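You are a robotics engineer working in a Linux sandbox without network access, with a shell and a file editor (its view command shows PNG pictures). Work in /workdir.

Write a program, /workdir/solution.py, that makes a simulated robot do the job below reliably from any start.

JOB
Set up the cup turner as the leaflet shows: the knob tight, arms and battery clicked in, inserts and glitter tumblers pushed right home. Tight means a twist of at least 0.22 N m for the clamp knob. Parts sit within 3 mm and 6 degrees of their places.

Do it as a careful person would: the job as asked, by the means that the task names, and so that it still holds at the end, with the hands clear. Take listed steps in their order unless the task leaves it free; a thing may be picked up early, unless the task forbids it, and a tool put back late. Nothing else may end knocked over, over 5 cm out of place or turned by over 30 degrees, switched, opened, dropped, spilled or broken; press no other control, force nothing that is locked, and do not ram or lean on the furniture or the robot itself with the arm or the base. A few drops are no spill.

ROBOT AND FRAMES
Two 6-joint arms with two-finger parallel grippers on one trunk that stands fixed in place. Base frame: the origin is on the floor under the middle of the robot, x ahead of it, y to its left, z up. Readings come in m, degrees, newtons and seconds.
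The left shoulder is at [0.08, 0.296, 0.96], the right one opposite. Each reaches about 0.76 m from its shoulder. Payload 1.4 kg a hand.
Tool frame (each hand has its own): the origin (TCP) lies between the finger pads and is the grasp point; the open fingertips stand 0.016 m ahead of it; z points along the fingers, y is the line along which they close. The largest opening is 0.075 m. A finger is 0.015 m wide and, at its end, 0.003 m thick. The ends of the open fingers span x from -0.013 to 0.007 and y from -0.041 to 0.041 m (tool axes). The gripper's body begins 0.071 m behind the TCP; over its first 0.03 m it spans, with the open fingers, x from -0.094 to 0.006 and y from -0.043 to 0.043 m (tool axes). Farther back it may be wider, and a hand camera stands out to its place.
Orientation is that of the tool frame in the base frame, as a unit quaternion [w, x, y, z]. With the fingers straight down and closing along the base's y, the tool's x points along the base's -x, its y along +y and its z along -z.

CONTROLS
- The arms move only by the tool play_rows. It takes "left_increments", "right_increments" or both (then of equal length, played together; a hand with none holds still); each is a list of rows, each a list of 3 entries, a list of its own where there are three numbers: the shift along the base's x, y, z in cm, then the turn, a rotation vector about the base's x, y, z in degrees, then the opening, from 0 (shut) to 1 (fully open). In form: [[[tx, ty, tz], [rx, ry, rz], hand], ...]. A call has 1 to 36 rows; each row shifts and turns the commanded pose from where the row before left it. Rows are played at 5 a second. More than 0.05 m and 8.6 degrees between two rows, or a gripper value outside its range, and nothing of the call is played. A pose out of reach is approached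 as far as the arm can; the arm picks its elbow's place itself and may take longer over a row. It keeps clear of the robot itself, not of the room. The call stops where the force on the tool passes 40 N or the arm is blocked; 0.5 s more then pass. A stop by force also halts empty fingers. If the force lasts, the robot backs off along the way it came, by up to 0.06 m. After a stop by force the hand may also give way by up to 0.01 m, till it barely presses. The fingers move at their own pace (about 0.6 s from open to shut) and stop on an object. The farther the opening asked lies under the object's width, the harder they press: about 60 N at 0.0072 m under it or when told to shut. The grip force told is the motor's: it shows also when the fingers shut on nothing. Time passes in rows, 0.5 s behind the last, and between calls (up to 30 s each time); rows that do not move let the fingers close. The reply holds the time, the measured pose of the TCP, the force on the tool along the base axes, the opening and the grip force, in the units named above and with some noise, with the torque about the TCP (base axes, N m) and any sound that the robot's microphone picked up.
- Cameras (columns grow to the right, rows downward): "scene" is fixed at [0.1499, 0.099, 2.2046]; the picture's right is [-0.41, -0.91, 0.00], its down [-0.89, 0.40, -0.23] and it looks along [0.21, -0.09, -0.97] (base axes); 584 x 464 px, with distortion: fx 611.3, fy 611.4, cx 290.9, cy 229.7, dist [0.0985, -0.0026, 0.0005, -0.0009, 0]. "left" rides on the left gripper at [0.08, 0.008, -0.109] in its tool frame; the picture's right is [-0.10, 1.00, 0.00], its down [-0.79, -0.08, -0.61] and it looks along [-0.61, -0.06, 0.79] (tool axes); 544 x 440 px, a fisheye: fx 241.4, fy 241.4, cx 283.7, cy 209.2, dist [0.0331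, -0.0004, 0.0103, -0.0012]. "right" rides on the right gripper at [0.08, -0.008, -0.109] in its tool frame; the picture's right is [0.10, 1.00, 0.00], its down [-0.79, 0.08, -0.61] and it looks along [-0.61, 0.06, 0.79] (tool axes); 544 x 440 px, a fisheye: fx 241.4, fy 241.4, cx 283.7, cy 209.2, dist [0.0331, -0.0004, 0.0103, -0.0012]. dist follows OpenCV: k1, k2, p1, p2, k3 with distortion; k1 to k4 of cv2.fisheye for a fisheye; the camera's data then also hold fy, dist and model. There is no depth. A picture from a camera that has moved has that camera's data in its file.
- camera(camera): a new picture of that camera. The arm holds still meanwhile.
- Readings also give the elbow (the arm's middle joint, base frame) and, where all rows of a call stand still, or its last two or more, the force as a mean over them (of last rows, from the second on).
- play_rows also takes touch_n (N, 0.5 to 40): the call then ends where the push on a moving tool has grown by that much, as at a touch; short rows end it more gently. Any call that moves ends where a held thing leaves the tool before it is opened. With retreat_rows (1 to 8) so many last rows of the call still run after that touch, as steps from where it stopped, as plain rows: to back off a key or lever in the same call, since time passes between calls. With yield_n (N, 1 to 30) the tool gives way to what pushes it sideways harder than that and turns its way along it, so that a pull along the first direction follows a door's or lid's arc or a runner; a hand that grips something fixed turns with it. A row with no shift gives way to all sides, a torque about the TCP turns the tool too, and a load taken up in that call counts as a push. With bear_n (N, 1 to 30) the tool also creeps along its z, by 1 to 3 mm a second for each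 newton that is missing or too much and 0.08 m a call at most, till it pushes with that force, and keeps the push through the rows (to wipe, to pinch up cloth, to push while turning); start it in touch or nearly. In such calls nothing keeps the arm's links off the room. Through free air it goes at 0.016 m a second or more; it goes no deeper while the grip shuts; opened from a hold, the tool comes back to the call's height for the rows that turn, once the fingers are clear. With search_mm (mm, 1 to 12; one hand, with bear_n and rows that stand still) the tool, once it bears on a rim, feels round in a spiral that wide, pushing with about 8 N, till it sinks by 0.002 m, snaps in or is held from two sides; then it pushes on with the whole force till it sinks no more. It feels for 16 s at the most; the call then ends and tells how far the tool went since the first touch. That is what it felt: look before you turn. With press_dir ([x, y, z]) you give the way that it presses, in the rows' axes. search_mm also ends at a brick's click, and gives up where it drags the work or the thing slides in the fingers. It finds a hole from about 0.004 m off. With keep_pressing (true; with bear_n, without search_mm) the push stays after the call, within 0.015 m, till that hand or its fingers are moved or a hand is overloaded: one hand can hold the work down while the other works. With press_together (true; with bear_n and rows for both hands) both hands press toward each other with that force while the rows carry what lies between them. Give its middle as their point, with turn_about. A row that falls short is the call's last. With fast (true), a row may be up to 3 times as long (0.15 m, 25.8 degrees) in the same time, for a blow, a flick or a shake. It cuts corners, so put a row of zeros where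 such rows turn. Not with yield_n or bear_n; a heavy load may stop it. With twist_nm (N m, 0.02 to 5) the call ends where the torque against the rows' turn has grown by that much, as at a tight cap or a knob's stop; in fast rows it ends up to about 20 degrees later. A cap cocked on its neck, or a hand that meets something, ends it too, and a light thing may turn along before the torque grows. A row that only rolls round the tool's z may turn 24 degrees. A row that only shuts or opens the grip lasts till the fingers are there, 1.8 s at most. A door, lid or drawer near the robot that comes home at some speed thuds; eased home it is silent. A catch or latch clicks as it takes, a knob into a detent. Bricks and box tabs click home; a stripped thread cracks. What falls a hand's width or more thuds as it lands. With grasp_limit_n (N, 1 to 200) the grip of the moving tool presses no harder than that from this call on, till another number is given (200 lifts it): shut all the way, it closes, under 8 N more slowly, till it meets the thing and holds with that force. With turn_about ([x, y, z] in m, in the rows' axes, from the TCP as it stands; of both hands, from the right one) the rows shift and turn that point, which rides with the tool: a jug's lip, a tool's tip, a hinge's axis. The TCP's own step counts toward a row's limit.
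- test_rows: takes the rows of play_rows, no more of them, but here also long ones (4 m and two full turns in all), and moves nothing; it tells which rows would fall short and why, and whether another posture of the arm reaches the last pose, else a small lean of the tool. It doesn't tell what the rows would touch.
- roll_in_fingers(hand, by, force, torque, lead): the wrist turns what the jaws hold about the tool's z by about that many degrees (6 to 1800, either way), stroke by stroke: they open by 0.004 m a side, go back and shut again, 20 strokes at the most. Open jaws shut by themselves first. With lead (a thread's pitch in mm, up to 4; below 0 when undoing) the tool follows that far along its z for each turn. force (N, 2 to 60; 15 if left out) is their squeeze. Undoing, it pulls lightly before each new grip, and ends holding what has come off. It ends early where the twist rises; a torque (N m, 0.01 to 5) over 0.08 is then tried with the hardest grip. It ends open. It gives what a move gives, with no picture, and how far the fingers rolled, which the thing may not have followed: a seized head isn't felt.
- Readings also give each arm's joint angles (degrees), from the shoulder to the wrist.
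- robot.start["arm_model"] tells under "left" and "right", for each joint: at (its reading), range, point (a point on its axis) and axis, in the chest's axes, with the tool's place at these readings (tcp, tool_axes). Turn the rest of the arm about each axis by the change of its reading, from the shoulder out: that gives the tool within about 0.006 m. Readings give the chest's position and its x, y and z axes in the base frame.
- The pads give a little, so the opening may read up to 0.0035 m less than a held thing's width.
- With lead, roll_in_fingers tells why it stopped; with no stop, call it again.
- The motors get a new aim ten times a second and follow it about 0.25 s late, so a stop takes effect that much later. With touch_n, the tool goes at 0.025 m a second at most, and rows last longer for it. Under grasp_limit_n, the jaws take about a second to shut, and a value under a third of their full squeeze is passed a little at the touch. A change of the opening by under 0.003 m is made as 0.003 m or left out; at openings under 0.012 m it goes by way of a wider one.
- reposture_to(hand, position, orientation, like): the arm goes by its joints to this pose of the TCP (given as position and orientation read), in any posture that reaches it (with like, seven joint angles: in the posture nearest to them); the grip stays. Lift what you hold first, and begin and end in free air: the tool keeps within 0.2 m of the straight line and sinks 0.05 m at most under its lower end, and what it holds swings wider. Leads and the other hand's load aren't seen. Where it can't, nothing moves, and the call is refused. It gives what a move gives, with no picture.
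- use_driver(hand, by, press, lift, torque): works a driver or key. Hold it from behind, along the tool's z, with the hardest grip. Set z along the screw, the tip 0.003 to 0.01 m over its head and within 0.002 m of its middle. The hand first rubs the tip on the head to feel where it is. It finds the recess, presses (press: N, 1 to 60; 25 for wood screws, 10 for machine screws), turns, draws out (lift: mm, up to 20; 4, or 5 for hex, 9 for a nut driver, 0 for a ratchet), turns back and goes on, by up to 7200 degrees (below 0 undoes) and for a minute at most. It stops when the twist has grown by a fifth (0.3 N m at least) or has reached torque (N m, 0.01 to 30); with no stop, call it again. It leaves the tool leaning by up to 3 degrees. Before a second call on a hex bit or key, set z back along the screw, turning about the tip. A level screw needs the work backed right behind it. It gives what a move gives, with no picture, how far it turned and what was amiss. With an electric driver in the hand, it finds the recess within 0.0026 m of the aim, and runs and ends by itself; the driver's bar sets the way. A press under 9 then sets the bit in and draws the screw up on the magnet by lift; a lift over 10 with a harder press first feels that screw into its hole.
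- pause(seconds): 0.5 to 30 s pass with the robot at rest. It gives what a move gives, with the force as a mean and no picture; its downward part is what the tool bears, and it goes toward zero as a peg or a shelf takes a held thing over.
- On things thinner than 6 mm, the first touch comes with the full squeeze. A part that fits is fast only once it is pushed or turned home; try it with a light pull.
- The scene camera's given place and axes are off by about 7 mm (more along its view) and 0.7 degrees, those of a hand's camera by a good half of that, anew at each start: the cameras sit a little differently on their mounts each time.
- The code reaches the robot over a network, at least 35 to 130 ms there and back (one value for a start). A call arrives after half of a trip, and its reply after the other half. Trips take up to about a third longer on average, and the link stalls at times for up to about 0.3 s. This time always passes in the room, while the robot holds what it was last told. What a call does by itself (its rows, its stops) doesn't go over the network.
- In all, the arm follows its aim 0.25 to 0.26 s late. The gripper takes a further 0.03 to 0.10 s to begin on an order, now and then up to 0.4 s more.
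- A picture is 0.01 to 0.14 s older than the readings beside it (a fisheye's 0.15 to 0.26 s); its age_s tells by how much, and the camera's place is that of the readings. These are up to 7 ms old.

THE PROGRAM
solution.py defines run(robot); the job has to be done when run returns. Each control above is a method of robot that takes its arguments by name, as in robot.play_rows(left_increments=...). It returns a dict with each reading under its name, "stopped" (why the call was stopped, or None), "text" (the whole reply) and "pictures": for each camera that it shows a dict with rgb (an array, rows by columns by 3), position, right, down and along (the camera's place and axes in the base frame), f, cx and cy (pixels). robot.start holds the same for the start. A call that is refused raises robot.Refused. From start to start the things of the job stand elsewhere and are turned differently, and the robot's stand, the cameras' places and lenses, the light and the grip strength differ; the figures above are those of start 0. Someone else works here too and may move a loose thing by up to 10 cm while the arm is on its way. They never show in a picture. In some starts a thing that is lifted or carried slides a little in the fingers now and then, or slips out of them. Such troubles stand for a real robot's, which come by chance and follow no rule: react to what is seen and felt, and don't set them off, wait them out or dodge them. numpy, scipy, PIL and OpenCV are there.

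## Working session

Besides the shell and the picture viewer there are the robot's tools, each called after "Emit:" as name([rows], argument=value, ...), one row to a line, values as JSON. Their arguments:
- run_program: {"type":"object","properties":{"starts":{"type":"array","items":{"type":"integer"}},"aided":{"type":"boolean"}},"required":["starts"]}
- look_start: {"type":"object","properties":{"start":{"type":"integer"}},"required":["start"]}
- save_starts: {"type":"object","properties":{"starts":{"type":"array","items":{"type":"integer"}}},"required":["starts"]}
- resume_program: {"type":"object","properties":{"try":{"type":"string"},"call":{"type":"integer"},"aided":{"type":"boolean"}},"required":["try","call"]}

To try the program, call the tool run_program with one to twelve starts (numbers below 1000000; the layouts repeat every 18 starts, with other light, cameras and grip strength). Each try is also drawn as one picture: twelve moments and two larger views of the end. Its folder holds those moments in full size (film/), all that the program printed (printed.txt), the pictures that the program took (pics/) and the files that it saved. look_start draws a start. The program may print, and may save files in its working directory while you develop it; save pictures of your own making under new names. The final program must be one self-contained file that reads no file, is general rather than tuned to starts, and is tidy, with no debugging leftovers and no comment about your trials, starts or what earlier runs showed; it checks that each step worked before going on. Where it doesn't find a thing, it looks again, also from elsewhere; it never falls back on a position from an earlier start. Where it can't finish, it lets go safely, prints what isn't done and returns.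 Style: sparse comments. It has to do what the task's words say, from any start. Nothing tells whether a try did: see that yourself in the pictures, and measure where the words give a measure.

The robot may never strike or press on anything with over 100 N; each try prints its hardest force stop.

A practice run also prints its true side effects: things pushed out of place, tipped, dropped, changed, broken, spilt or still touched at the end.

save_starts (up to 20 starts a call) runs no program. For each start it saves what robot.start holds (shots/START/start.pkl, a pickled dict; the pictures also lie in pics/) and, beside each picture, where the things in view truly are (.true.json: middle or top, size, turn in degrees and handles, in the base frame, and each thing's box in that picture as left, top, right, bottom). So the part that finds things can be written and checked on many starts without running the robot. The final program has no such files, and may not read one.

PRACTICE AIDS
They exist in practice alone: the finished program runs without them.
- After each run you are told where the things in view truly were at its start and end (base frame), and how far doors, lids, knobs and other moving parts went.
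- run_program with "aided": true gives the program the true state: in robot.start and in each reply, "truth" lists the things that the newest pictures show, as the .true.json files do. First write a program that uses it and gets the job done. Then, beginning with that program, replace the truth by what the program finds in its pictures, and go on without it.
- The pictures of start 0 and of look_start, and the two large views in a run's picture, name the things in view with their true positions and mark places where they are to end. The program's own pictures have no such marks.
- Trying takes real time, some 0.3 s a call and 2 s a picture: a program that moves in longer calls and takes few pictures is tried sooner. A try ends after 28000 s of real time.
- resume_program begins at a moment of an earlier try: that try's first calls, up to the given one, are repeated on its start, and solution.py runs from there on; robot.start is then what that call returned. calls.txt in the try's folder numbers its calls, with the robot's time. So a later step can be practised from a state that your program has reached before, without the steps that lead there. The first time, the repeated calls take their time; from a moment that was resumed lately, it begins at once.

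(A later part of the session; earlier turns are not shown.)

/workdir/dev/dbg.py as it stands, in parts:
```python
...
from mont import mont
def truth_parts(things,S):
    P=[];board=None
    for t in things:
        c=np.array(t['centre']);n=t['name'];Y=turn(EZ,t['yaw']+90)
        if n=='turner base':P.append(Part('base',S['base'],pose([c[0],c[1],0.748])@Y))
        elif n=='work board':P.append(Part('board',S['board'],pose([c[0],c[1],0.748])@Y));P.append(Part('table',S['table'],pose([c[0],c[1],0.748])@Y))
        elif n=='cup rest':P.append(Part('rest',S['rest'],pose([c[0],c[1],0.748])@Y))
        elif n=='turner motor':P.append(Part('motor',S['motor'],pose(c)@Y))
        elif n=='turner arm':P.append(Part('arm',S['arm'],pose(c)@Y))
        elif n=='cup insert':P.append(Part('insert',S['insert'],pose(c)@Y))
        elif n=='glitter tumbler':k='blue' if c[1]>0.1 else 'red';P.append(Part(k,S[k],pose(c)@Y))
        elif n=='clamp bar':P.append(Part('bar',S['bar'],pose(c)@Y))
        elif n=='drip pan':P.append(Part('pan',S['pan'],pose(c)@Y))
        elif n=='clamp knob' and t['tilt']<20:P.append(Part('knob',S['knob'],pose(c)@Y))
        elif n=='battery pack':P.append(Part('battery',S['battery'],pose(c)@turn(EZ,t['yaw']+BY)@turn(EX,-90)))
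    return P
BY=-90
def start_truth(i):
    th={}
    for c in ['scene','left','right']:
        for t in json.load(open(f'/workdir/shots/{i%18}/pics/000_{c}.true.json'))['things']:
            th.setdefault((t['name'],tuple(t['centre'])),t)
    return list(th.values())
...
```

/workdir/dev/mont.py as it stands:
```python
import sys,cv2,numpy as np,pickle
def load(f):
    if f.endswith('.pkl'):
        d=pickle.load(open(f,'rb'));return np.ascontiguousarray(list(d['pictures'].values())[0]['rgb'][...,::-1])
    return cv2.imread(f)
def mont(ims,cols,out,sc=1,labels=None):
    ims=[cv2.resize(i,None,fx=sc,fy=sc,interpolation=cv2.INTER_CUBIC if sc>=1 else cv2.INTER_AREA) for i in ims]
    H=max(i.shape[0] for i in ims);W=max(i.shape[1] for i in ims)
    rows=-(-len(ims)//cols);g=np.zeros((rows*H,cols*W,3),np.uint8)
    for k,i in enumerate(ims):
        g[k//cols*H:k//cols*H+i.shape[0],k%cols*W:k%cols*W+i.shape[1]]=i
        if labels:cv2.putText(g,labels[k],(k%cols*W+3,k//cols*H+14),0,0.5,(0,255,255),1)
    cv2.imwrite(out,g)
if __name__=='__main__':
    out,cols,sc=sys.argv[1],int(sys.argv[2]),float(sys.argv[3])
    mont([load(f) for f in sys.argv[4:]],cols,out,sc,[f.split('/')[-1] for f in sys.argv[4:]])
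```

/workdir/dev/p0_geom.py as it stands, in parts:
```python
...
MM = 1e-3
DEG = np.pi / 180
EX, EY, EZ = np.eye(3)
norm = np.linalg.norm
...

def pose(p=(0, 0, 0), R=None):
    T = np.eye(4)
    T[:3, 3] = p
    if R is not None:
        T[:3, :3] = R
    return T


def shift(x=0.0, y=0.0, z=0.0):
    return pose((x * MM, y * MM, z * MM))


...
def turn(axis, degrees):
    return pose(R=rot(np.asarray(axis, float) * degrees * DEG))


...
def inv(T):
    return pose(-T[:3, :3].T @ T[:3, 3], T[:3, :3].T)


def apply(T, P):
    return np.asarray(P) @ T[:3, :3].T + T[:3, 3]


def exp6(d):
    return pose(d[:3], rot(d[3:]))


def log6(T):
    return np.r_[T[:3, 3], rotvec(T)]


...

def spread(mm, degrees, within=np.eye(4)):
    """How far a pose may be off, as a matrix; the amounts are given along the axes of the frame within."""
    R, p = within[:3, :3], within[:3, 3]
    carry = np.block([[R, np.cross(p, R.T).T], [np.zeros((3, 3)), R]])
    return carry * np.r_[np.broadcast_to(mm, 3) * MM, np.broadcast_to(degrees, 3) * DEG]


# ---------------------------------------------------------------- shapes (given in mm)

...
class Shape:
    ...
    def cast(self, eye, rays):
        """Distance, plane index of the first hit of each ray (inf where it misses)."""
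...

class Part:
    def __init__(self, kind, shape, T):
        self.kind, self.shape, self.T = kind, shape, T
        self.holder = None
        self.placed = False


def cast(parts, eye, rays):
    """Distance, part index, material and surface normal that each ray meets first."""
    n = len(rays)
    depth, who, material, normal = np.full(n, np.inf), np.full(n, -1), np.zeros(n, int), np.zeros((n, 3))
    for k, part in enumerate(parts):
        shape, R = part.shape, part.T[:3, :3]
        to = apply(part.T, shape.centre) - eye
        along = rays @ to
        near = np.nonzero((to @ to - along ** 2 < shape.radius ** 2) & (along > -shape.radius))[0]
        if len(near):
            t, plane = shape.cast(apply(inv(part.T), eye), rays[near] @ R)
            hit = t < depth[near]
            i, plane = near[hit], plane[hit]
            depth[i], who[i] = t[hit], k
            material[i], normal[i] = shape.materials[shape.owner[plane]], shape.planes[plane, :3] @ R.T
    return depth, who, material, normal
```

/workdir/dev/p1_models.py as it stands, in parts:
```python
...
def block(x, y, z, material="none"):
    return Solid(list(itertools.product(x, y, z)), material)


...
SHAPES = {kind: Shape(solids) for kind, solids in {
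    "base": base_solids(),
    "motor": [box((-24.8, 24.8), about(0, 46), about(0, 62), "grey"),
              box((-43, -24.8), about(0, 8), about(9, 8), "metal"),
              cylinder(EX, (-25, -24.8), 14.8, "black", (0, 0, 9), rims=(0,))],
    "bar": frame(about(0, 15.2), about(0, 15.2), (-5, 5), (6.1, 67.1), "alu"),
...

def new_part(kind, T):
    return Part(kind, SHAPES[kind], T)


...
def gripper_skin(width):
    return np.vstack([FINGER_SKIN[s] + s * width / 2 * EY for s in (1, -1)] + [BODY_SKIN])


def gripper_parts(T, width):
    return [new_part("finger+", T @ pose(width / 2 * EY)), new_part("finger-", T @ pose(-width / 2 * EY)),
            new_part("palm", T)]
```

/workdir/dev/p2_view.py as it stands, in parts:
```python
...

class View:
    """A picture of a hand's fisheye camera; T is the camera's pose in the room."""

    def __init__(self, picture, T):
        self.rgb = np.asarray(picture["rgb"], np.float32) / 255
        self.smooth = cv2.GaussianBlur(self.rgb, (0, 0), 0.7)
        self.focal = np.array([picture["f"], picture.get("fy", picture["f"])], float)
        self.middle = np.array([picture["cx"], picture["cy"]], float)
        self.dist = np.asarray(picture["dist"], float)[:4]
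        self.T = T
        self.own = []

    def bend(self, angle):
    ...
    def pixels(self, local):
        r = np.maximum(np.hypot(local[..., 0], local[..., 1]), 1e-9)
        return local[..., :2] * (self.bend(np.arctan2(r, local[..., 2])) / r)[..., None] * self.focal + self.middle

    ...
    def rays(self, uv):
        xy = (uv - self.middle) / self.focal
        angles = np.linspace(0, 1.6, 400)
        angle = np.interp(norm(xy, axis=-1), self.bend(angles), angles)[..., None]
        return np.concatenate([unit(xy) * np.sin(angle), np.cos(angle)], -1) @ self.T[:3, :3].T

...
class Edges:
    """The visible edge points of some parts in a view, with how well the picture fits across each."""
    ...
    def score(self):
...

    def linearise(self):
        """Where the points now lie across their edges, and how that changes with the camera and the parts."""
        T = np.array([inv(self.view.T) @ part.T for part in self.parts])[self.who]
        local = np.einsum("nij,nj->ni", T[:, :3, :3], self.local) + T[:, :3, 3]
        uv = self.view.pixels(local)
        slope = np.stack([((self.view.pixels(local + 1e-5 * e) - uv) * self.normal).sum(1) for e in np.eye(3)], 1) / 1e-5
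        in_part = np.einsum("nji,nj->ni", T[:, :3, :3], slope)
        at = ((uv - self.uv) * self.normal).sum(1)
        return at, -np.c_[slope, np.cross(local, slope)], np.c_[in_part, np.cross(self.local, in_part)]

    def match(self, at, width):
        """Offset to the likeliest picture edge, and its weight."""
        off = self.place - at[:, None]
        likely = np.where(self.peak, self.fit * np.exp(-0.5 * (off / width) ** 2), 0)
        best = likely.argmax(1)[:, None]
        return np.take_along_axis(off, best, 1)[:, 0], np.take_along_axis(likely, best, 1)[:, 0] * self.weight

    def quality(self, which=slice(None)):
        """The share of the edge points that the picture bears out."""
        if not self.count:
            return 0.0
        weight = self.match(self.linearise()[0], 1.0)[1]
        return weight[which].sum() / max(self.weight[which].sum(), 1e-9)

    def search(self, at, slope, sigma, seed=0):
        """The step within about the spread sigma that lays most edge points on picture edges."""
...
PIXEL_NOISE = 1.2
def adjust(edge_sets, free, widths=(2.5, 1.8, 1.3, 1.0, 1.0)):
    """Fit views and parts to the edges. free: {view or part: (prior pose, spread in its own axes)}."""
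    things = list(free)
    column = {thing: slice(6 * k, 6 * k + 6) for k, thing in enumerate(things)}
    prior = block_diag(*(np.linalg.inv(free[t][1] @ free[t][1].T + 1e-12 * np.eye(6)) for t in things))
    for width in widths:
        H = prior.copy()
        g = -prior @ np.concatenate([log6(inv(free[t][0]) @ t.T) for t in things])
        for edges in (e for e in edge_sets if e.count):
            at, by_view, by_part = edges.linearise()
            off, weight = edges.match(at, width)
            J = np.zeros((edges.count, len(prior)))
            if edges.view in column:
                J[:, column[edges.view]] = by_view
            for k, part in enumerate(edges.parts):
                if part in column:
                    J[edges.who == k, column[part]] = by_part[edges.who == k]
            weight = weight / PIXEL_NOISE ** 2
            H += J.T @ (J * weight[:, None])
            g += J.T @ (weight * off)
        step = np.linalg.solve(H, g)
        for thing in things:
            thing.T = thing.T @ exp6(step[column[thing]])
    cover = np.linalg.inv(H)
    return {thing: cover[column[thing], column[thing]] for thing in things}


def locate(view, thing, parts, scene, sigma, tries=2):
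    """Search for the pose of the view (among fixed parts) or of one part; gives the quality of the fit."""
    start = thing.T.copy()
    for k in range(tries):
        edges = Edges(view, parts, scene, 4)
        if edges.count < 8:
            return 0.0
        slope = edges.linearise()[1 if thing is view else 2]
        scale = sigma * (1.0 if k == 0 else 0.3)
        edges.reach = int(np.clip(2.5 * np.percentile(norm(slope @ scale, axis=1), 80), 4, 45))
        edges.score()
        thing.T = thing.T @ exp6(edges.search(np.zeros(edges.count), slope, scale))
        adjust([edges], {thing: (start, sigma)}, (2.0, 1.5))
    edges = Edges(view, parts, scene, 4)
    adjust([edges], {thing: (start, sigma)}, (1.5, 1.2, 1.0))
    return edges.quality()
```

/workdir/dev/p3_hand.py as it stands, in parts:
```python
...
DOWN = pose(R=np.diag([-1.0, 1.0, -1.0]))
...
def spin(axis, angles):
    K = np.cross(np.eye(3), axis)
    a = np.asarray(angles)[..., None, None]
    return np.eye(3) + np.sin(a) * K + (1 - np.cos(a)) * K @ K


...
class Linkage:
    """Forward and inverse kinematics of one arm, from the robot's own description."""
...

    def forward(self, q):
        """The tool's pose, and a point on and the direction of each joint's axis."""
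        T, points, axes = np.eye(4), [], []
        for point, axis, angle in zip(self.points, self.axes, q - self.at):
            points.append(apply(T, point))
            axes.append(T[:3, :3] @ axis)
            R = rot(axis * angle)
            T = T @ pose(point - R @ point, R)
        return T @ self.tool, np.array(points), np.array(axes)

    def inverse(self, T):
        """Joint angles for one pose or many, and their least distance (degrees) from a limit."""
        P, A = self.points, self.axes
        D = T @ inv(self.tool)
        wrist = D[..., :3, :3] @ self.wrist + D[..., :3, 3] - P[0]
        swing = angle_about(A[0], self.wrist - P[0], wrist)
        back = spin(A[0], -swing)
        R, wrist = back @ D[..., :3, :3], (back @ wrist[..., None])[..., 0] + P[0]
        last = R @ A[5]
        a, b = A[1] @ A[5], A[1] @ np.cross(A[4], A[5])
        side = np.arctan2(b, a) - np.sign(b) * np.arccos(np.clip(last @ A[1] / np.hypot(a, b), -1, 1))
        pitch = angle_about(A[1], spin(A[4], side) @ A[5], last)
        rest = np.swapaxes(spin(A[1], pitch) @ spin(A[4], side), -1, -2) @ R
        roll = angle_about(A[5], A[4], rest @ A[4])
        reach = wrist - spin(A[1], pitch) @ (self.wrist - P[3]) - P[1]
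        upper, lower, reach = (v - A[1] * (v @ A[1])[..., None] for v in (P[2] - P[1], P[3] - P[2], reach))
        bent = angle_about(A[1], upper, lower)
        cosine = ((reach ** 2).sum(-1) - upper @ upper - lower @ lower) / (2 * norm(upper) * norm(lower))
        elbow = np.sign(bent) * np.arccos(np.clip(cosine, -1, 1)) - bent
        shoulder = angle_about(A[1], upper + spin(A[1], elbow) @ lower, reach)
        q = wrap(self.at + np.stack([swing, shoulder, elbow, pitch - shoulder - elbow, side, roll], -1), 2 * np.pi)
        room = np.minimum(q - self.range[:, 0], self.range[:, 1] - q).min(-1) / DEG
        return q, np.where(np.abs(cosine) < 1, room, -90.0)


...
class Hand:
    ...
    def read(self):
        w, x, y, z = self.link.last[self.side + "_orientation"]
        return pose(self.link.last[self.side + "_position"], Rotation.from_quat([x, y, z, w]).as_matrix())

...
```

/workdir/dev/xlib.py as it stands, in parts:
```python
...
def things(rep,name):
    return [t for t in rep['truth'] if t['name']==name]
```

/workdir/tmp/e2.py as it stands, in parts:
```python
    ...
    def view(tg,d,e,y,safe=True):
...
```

View /workdir/tmp/a.png

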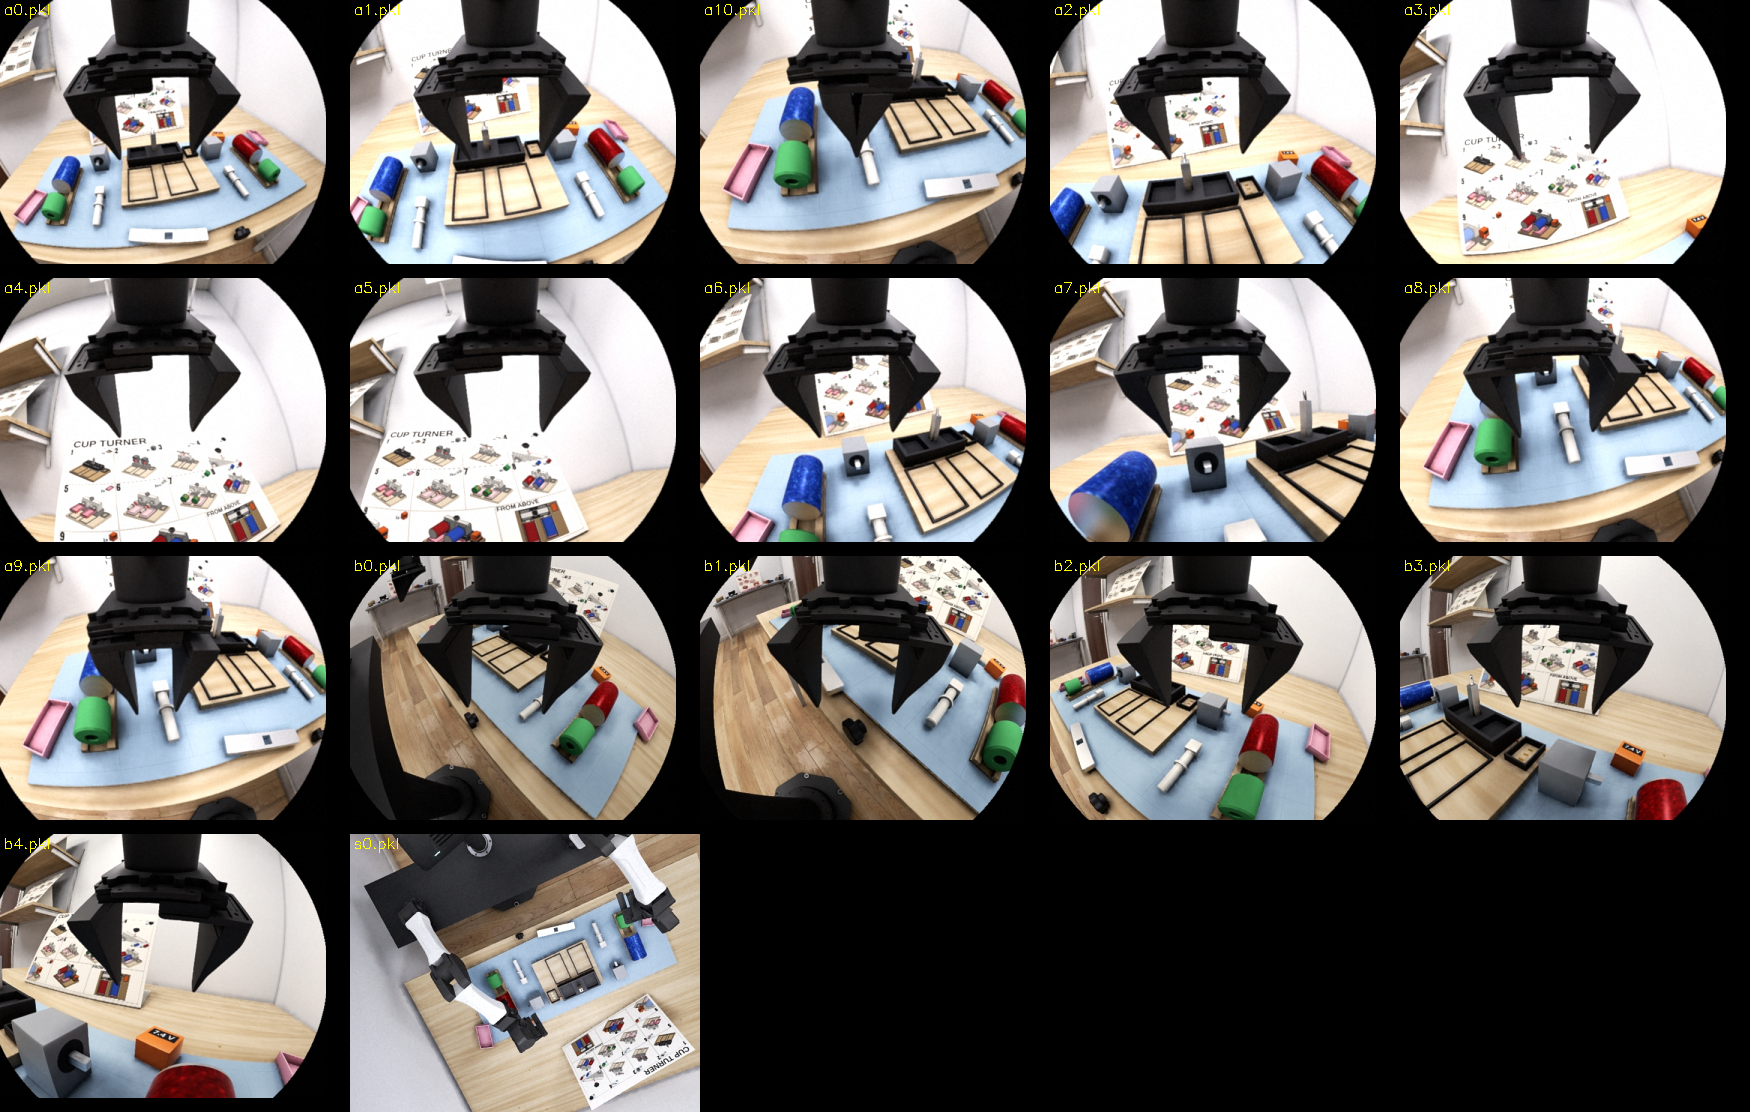

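```bash
cd /workdir; python3 - <<'E'
import sys,glob;sys.path.insert(0,'dev')
from mont import *
a=load('runs/003_start0/a5.pkl')[::-1,::-1][240:440,60:340].copy()
b=load('runs/003_start0/a3.pkl')[::-1,::-1][220:440,90:400].copy()
mont([a,b],2,'tmp/a.png',3.2)
E
```

```text
(no output)
```

View /workdir/tmp/a.png

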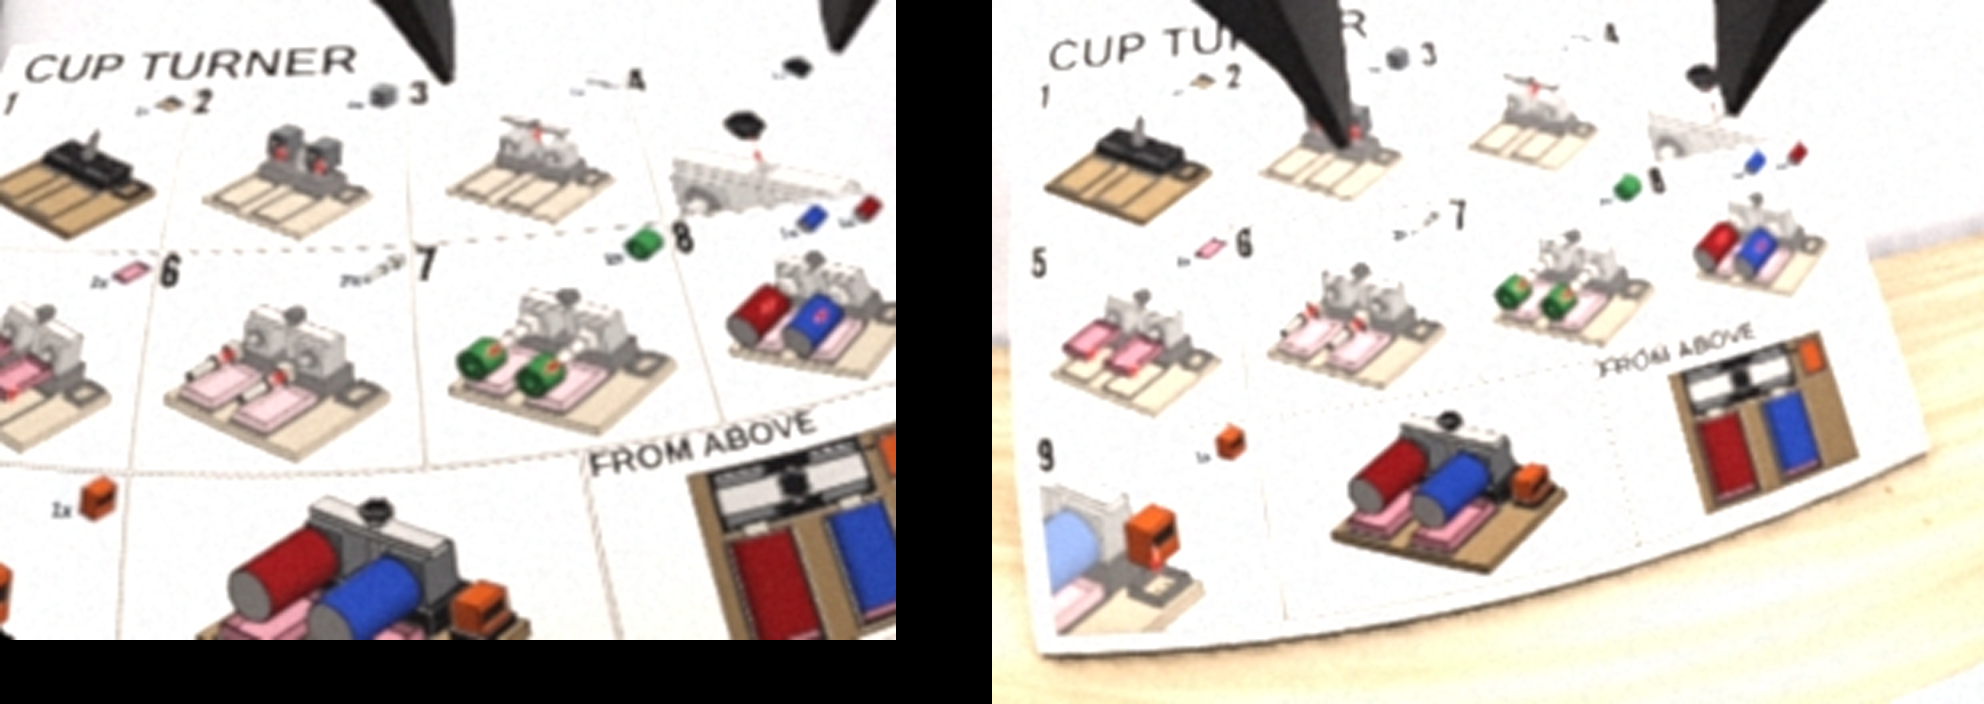

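```bash
cd /workdir; python3 - <<'E'
import re
s=open('dev/p0_geom.py').read()
old=s[s.index('class Part:'):s.index('def cast(parts')]
new='''class Part:
    """A shape with a pose, which may ride on a parent: the base, a hand or a camera."""

    def __init__(self, kind, shape, local, parent=None):
        self.kind, self.shape, self.local, self.parent = kind, shape, local, parent
        self.slack = spread(0.01, 0.01)

    @property
    def T(self):
        return self.local if self.parent is None else self.parent.T @ self.local

    @T.setter
    def T(self, T):
        self.local = T if self.parent is None else inv(self.parent.T) @ T

    def attach(self, parent):
        T, self.parent = self.T, parent
        self.T = T


'''
s=s.replace(old,new)
old=s[s.index('def spread('):s.index('# ---------------------------------------------------------------- shapes')]
new='''def adjoint(T):
    R, p = T[:3, :3], T[:3, 3]
    return np.block([[R, np.cross(p, R.T).T], [np.zeros((3, 3)), R]])


def spread(mm, degrees, within=np.eye(4)):
    """How far a pose may be off, as a matrix; the amounts are given along the axes of the frame within."""
    return adjoint(within) * np.r_[np.broadcast_to(mm, 3) * MM, np.broadcast_to(degrees, 3) * DEG]


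def level(T):
    """The room's axes, seen from the pose T."""
    return pose(R=T[:3, :3].T)


'''
s=s.replace(old,new)
s=s.replace('''        shape, R = part.shape, part.T[:3, :3]
        to = apply(part.T, shape.centre) - eye''','''        shape, T = part.shape, part.T
        R, to = T[:3, :3], apply(T, shape.centre) - eye''').replace("apply(inv(part.T), eye), rays[near]","apply(inv(T), eye), rays[near]")
open('dev/p0_geom.py','w').write(s)

s=open('dev/p1_models.py').read()
s=s.replace('''def new_part(kind, T):
    return Part(kind, SHAPES[kind], T)''','''def new_part(kind, T, parent=None):
    return Part(kind, SHAPES[kind], T, parent)''')
old=s[s.index('def gripper_parts'):]
s=s.replace(old,'''def gripper_parts(T, width, parent=None):
    return [new_part(kind, T @ pose(side * width / 2 * EY), parent)
            for kind, side in (("finger+", 1), ("finger-", -1), ("palm", 0))]
''')
open('dev/p1_models.py','w').write(s)

s=open('dev/p2_view.py').read()
s=s.replace('''                if part in column:
                    J[edges.who == k, column[part]] = by_part[edges.who == k]
''','''                if part in column:
                    J[edges.who == k, column[part]] = by_part[edges.who == k]
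                if part.parent in column:
                    J[edges.who == k, column[part.parent]] += by_part[edges.who == k] @ adjoint(inv(part.local))
''')
s=s.replace('''        g = -prior @ np.concatenate([log6(inv(free[t][0]) @ t.T) for t in things])''','''        g = -prior @ np.concatenate([log6(inv(free[t][0]) @ t.local) for t in things])''')
s=s.replace('''            thing.T = thing.T @ exp6(step[column[thing]])''','''            thing.local = thing.local @ exp6(step[column[thing]])''')
s=s.replace('''class View:
    """A picture of a hand's fisheye camera; T is the camera's pose in the room."""

    def __init__(self, picture, T):
''','''class View(Part):
    """A picture of a hand's fisheye camera; T is the camera's pose in the room."""

    def __init__(self, picture, T):
        super().__init__("view", None, T)
''').replace('''        self.T = T
        self.own = []''','''        self.own = []''')
old=s[s.index('def locate('):]
s=s.replace(old,'''def locate(view, thing, parts, scene, sigma, tries=2):
    """Search for the pose of the view, or of the thing that these parts make up; gives the quality of the fit."""
    free = {thing: (thing.local, sigma)}
    for k in range(tries):
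        edges = Edges(view, parts, scene, 4)
        if edges.count < 8:
            return 0.0
        slope = edges.slopes([thing])[1]
        scale = sigma * (1.0 if k == 0 else 0.3)
        edges.reach = int(np.clip(2.5 * np.percentile(norm(slope @ scale, axis=1), 80), 4, 45))
        edges.score()
        thing.local = thing.local @ exp6(edges.search(np.zeros(edges.count), slope, scale))
        adjust([edges], free, (2.0, 1.5))
    edges = Edges(view, parts, scene, 4)
    adjust([edges], free, (1.5, 1.2, 1.0))
    return edges.quality()
''')
old=s[s.index('    def linearise(self):'):s.index('    def match(self')]
s=s.replace(old,'''    def slopes(self, things=()):
        """Where the points now lie across their edges, and how that changes with the poses of these things."""
        back = inv(self.view.T)
        T = np.array([back @ part.T for part in self.parts])[self.who]
        local = np.einsum("nij,nj->ni", T[:, :3, :3], self.local) + T[:, :3, 3]
        uv = self.view.pixels(local)
        slope = np.stack([((self.view.pixels(local + 1e-5 * e) - uv) * self.normal).sum(1) for e in np.eye(3)], 1) / 1e-5
        in_part = np.einsum("nji,nj->ni", T[:, :3, :3], slope)
        by_part = np.c_[in_part, np.cross(self.local, in_part)]
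        J = np.zeros((self.count, len(things), 6))
        for column, thing in enumerate(things):
            if thing is self.view:
                J[:, column] = -np.c_[slope, np.cross(local, slope)]
            for k, part in enumerate(self.parts):
                if thing is part or thing is part.parent:
                    carry = np.eye(6) if thing is part else adjoint(inv(part.local))
                    J[self.who == k, column] += by_part[self.who == k] @ carry
        return ((uv - self.uv) * self.normal).sum(1), J.reshape(self.count, -1)

''')
old=s[s.index('            at, by_view, by_part = edges.linearise()'):s.index('            weight = weight / PIXEL_NOISE')]
s=s.replace(old,'''            at, J = edges.slopes(things)
            off, weight = edges.match(at, width)
''')
s=s.replace("self.match(self.linearise()[0], 1.0)","self.match(self.slopes()[0], 1.0)")
s=s.replace("J.reshape(self.count, -1)","J.reshape(self.count, 6 * len(things))")
s=s.replace("free: {view or part: (prior pose, spread in its own axes)}","free: {view or part: (prior local pose, spread in its own axes)}")
open('dev/p2_view.py','w').write(s)
E
python3 - <<'E'
import pickle
s=pickle.load(open('/workdir/shots/0/start.pkl','rb'))
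import pprint
print(s['arm_model']['left']); print([k for k in s])
E
```

```text
{'at': [12.53, 8.4, 0.0, 96.8, 75.04, 90.1, 12.42], 'range': [[-148.0, 173.0], [-88.0, 118.0], [0.0, 0.0], [2.0, 175.0], [-88.0, 88.0], [2.0, 178.0], [-118.0, 118.0]], 'point': [[0.06, 0.3, -0.0409], [0.0795, 0.2956, 0.0], [0.0795, 0.2956, 0.0], [0.1172, 0.2873, 0.2612], [0.3633, 0.2325, 0.2548], [0.4016, 0.2241, 0.1806], [0.3629, 0.2327, 0.1455]], 'axis': [[0.0, 0.0, -1.0], [0.217, 0.9762, 0.0], [0.0, 0.0, 0.0], [0.217, 0.9762, 0.0], [0.217, 0.9762, 0.0], [0.9762, -0.217, -0.0044], [0.0039, -0.0027, 1.0]], 'slides': [False, False, False, False, False, False, False], 'tcp': [0.3184, 0.2332, 0.0147], 'tool_axes': [[-1.0, 0.0019, 0.0039], [0.002, 1.0, 0.0027], [-0.0039, 0.0027, -1.0]]}
['stopped', 'text', 't', 'left_position', 'left_orientation', 'left_ft_force', 'left_torque', 'left_width', 'left_grip_force', 'left_joint angles', 'left_elbow', 'right_position', 'right_orientation', 'right_ft_force', 'right_torque', 'right_width', 'right_grip_force', 'right_joint angles', 'right_elbow', 'chest position', 'chest axes', 'pictures', 'arm_model']
```

```bash
cd /workdir; python3 - <<'E'
s=open('dev/p3_hand.py').read()
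old=s[s.index('    def forward(self, q):'):s.index('    def inverse(self, T):')]
s=s.replace(old,'''    def forward(self, q):
        """The tool's pose, and a point on and the direction of each joint's axis, for one posture or many."""
        T, points, axes = np.broadcast_to(np.eye(4), q.shape[:-1] + (4, 4)), [], []
        for k, (point, axis) in enumerate(zip(self.points, self.axes)):
            points.append(T[..., :3, :3] @ point + T[..., :3, 3])
            axes.append(T[..., :3, :3] @ axis)
            R = spin(axis, q[..., k] - self.at[k])
            T = T @ poses(point - R @ point, R)
        return T @ self.tool, np.stack(points, -2), np.stack(axes, -2)

''')
open('dev/p3_hand.py','w').write(s)
s=open('dev/p0_geom.py').read()
s=s.replace('''def pose(p=(0, 0, 0), R=None):
    T = np.eye(4)
    T[:3, 3] = p
    if R is not None:
        T[:3, :3] = R
    return T
''','''def pose(p=(0, 0, 0), R=np.eye(3)):
    T = np.zeros(np.broadcast_shapes(np.shape(p)[:-1], np.shape(R)[:-2]) + (4, 4))
    T[..., :3, :3], T[..., :3, 3], T[..., 3, 3] = R, p, 1
    return T
''')
open('dev/p0_geom.py','w').write(s)
s=open('dev/p3_hand.py').read().replace('poses(point','pose(point')
open('dev/p3_hand.py','w').write(s)
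E
cat > dev/load.py <<'E'
import os,glob
os.environ['OMP_NUM_THREADS']='1';os.environ['OPENBLAS_NUM_THREADS']='1'
for _f in sorted(glob.glob('/workdir/dev/p[0-9]_*.py'))+['/workdir/dev/truth.py','/workdir/dev/dbg.py']:
    exec(compile(open(_f).read(),_f,'exec'))
E
cat > dev/truth.py <<'E'

def truth_list(things):
    """(kind, T) from truth entries; tilted things only roughly."""
    out=[]
    for t in things:
        c=np.array(t['centre']);n=t['name'];Y=turn(EZ,t['yaw']+90)
        if n=='turner base':out.append(('base',pose([c[0],c[1],0.748])@Y))
        elif n=='work board':out.append(('board',pose([c[0],c[1],0.748])@Y))
        elif n=='cup rest':out.append(('rest',pose([c[0],c[1],0.748])@Y))
        elif n=='turner motor':out.append(('motor',pose(c)@Y@shift(9.1)))
        elif n=='turner arm':out.append(('arm',pose(c)@Y))
        elif n=='cup insert':out.append(('insert',pose(c)@Y))
        elif n=='glitter tumbler':out.append(('blue' if c[1]>0.1 else 'red',pose(c)@Y))
        elif n=='clamp bar':out.append(('bar',pose(c)@Y))
        elif n=='drip pan':out.append(('pan',pose(c)@Y))
        elif n=='clamp knob':out.append(('knob',pose(c)@Y@turn(EY,t['tilt'])))
        elif n=='battery pack':out.append(('battery',pose(c)@turn(EZ,t['yaw']+BY)@turn(EX,-90)))
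    return out
BY=-90
E
python3 - <<'E'
s=open('/workdir/dev/dbg.py').read()
a=s.index('def truth_parts');b=s.index('def start_truth')
open('/workdir/dev/dbg.py','w').write(s[:a]+s[b:])
E
cat > tmp/r1.py <<'E'
exec(open('/workdir/dev/load.py').read())
s=pickle.load(open('shots/0/start.pkl','rb'))
L={h:Linkage(s,h) for h in('left','right')}
print(len(gripper_skin(.05)),{k:len(v) for k,v in SKINS.items()})
def tool(p,yaw,tilt,roll=0): return pose(p)@turn(EZ,yaw)@turn(EY,-tilt)@DOWN@turn(EZ,roll)
def ok(h,T):
    q,room=L[h].inverse(T); return (room>5)&(q[...,2]>25*DEG)
# knob strokes
for p in [(0.594,-0.004),(0.59,0.036),(0.588,0.125),(0.5,0.02),(0.445,0.067)]:
  for h in ['left','right']:
    out=[]
    for tilt in (0,10,20,30,40,50,60):
        ys=np.arange(-180,181,5)
        g=np.array([ok(h,tool([*p,0.873],y,tilt)) for y in ys])
        out.append('%d:%s'%(tilt,(ys[g].min(),ys[g].max(),g.sum()*5) if g.any() else '-'))
    print(p,h,' '.join(out).replace('np.int64',''))
# bar: closing along X, tilt toward -Y (left arm) / +Y
for p in [(0.594,-0.004),(0.59,0.036),(0.588,0.125),(0.55,0.12),(0.5,0.02),(0.445,0.067)]:
  for h,sg in [('left',1),('right',-1)]:
    print(p,h,[(off,[t for t in range(0,70,10) if ok(h,tool([p[0],p[1]+sg*off/1e3,0.88],-90*sg,t))]) for off in (25,45,60)])
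E
python3 tmp/r1.py
```

```text
988 {'base': 3307, 'motor': 370, 'bar': 280, 'knob': 100, 'pan': 376, 'arm': 220, 'insert': 464, 'red': 592, 'blue': 592, 'battery': 240}
(0.594, -0.004) left 0:- 10:- 20:- 30:- 40:((-65), (5), (75)) 50:((-80), (20), (105)) 60:((-85), (25), (115))
(0.594, -0.004) right 0:- 10:- 20:- 30:- 40:((-5), (65), (75)) 50:((-20), (80), (105)) 60:((-30), (85), (120))
(0.59, 0.036) left 0:- 10:- 20:- 30:((-40), (-15), (30)) 40:((-75), (20), (100)) 50:((-85), (30), (120)) 60:((-90), (35), (130))
(0.59, 0.036) right 0:- 10:- 20:- 30:- 40:((10), (55), (50)) 50:((-10), (75), (90)) 60:((-20), (85), (110))
(0.588, 0.125) left 0:- 10:- 20:- 30:((-70), (35), (110)) 40:((-80), (45), (130)) 50:((-85), (50), (140)) 60:((-90), (50), (145))
(0.588, 0.125) right 0:- 10:- 20:- 30:- 40:- 50:((35), (45), (15)) 60:((5), (75), (75))
(0.5, 0.02) left 0:- 10:- 20:((-100), (35), (140)) 30:((-110), (45), (160)) 40:((-110), (45), (160)) 50:((-110), (45), (160)) 60:((-110), (45), (160))
(0.5, 0.02) right 0:- 10:- 20:((5), (65), (65)) 30:((-25), (100), (130)) 40:((-35), (105), (145)) 50:((-35), (110), (150)) 60:((-35), (110), (150))
(0.445, 0.067) left 0:((-145), (85), (235)) 10:((-145), (80), (230)) 20:((-140), (75), (220)) 30:((-130), (70), (205)) 40:((-125), (60), (190)) 50:((-120), (55), (180)) 60:((-115), (50), (170))
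(0.445, 0.067) right 0:- 10:- 20:((-10), (95), (110)) 30:((-25), (115), (145)) 40:((-30), (120), (155)) 50:((-30), (120), (155)) 60:((-30), (120), (155))
(0.594, -0.004) left [(25, []), (45, [60]), (60, [60])]
(0.594, -0.004) right [(25, []), (45, [60]), (60, [60])]
(0.59, 0.036) left [(25, [60]), (45, [60]), (60, [60])]
(0.59, 0.036) right [(25, []), (45, [60]), (60, [60])]
(0.588, 0.125) left [(25, []), (45, []), (60, [])]
(0.588, 0.125) right [(25, []), (45, []), (60, [])]
(0.55, 0.12) left [(25, [20, 30, 40, 50, 60]), (45, [20, 30, 40, 50, 60]), (60, [20, 30, 40, 50, 60])]
(0.55, 0.12) right [(25, [60]), (45, [60]), (60, [60])]
(0.5, 0.02) left [(25, [20, 30, 40, 50, 60]), (45, [10, 20, 30, 40, 50, 60]), (60, [10, 20, 30, 40, 50, 60])]
(0.5, 0.02) right [(25, [30, 40, 50, 60]), (45, [20, 30, 40, 50, 60]), (60, [20, 30, 40, 50, 60])]
(0.445, 0.067) left [(25, [0, 10, 20, 30, 40, 50, 60]), (45, [0, 10, 20, 30, 40, 50, 60]), (60, [0, 10, 20, 30, 40, 50, 60])]
(0.445, 0.067) right [(25, [20, 30, 40, 50, 60]), (45, [10, 20, 30, 40, 50, 60]), (60, [10, 20, 30, 40, 50, 60])]
```

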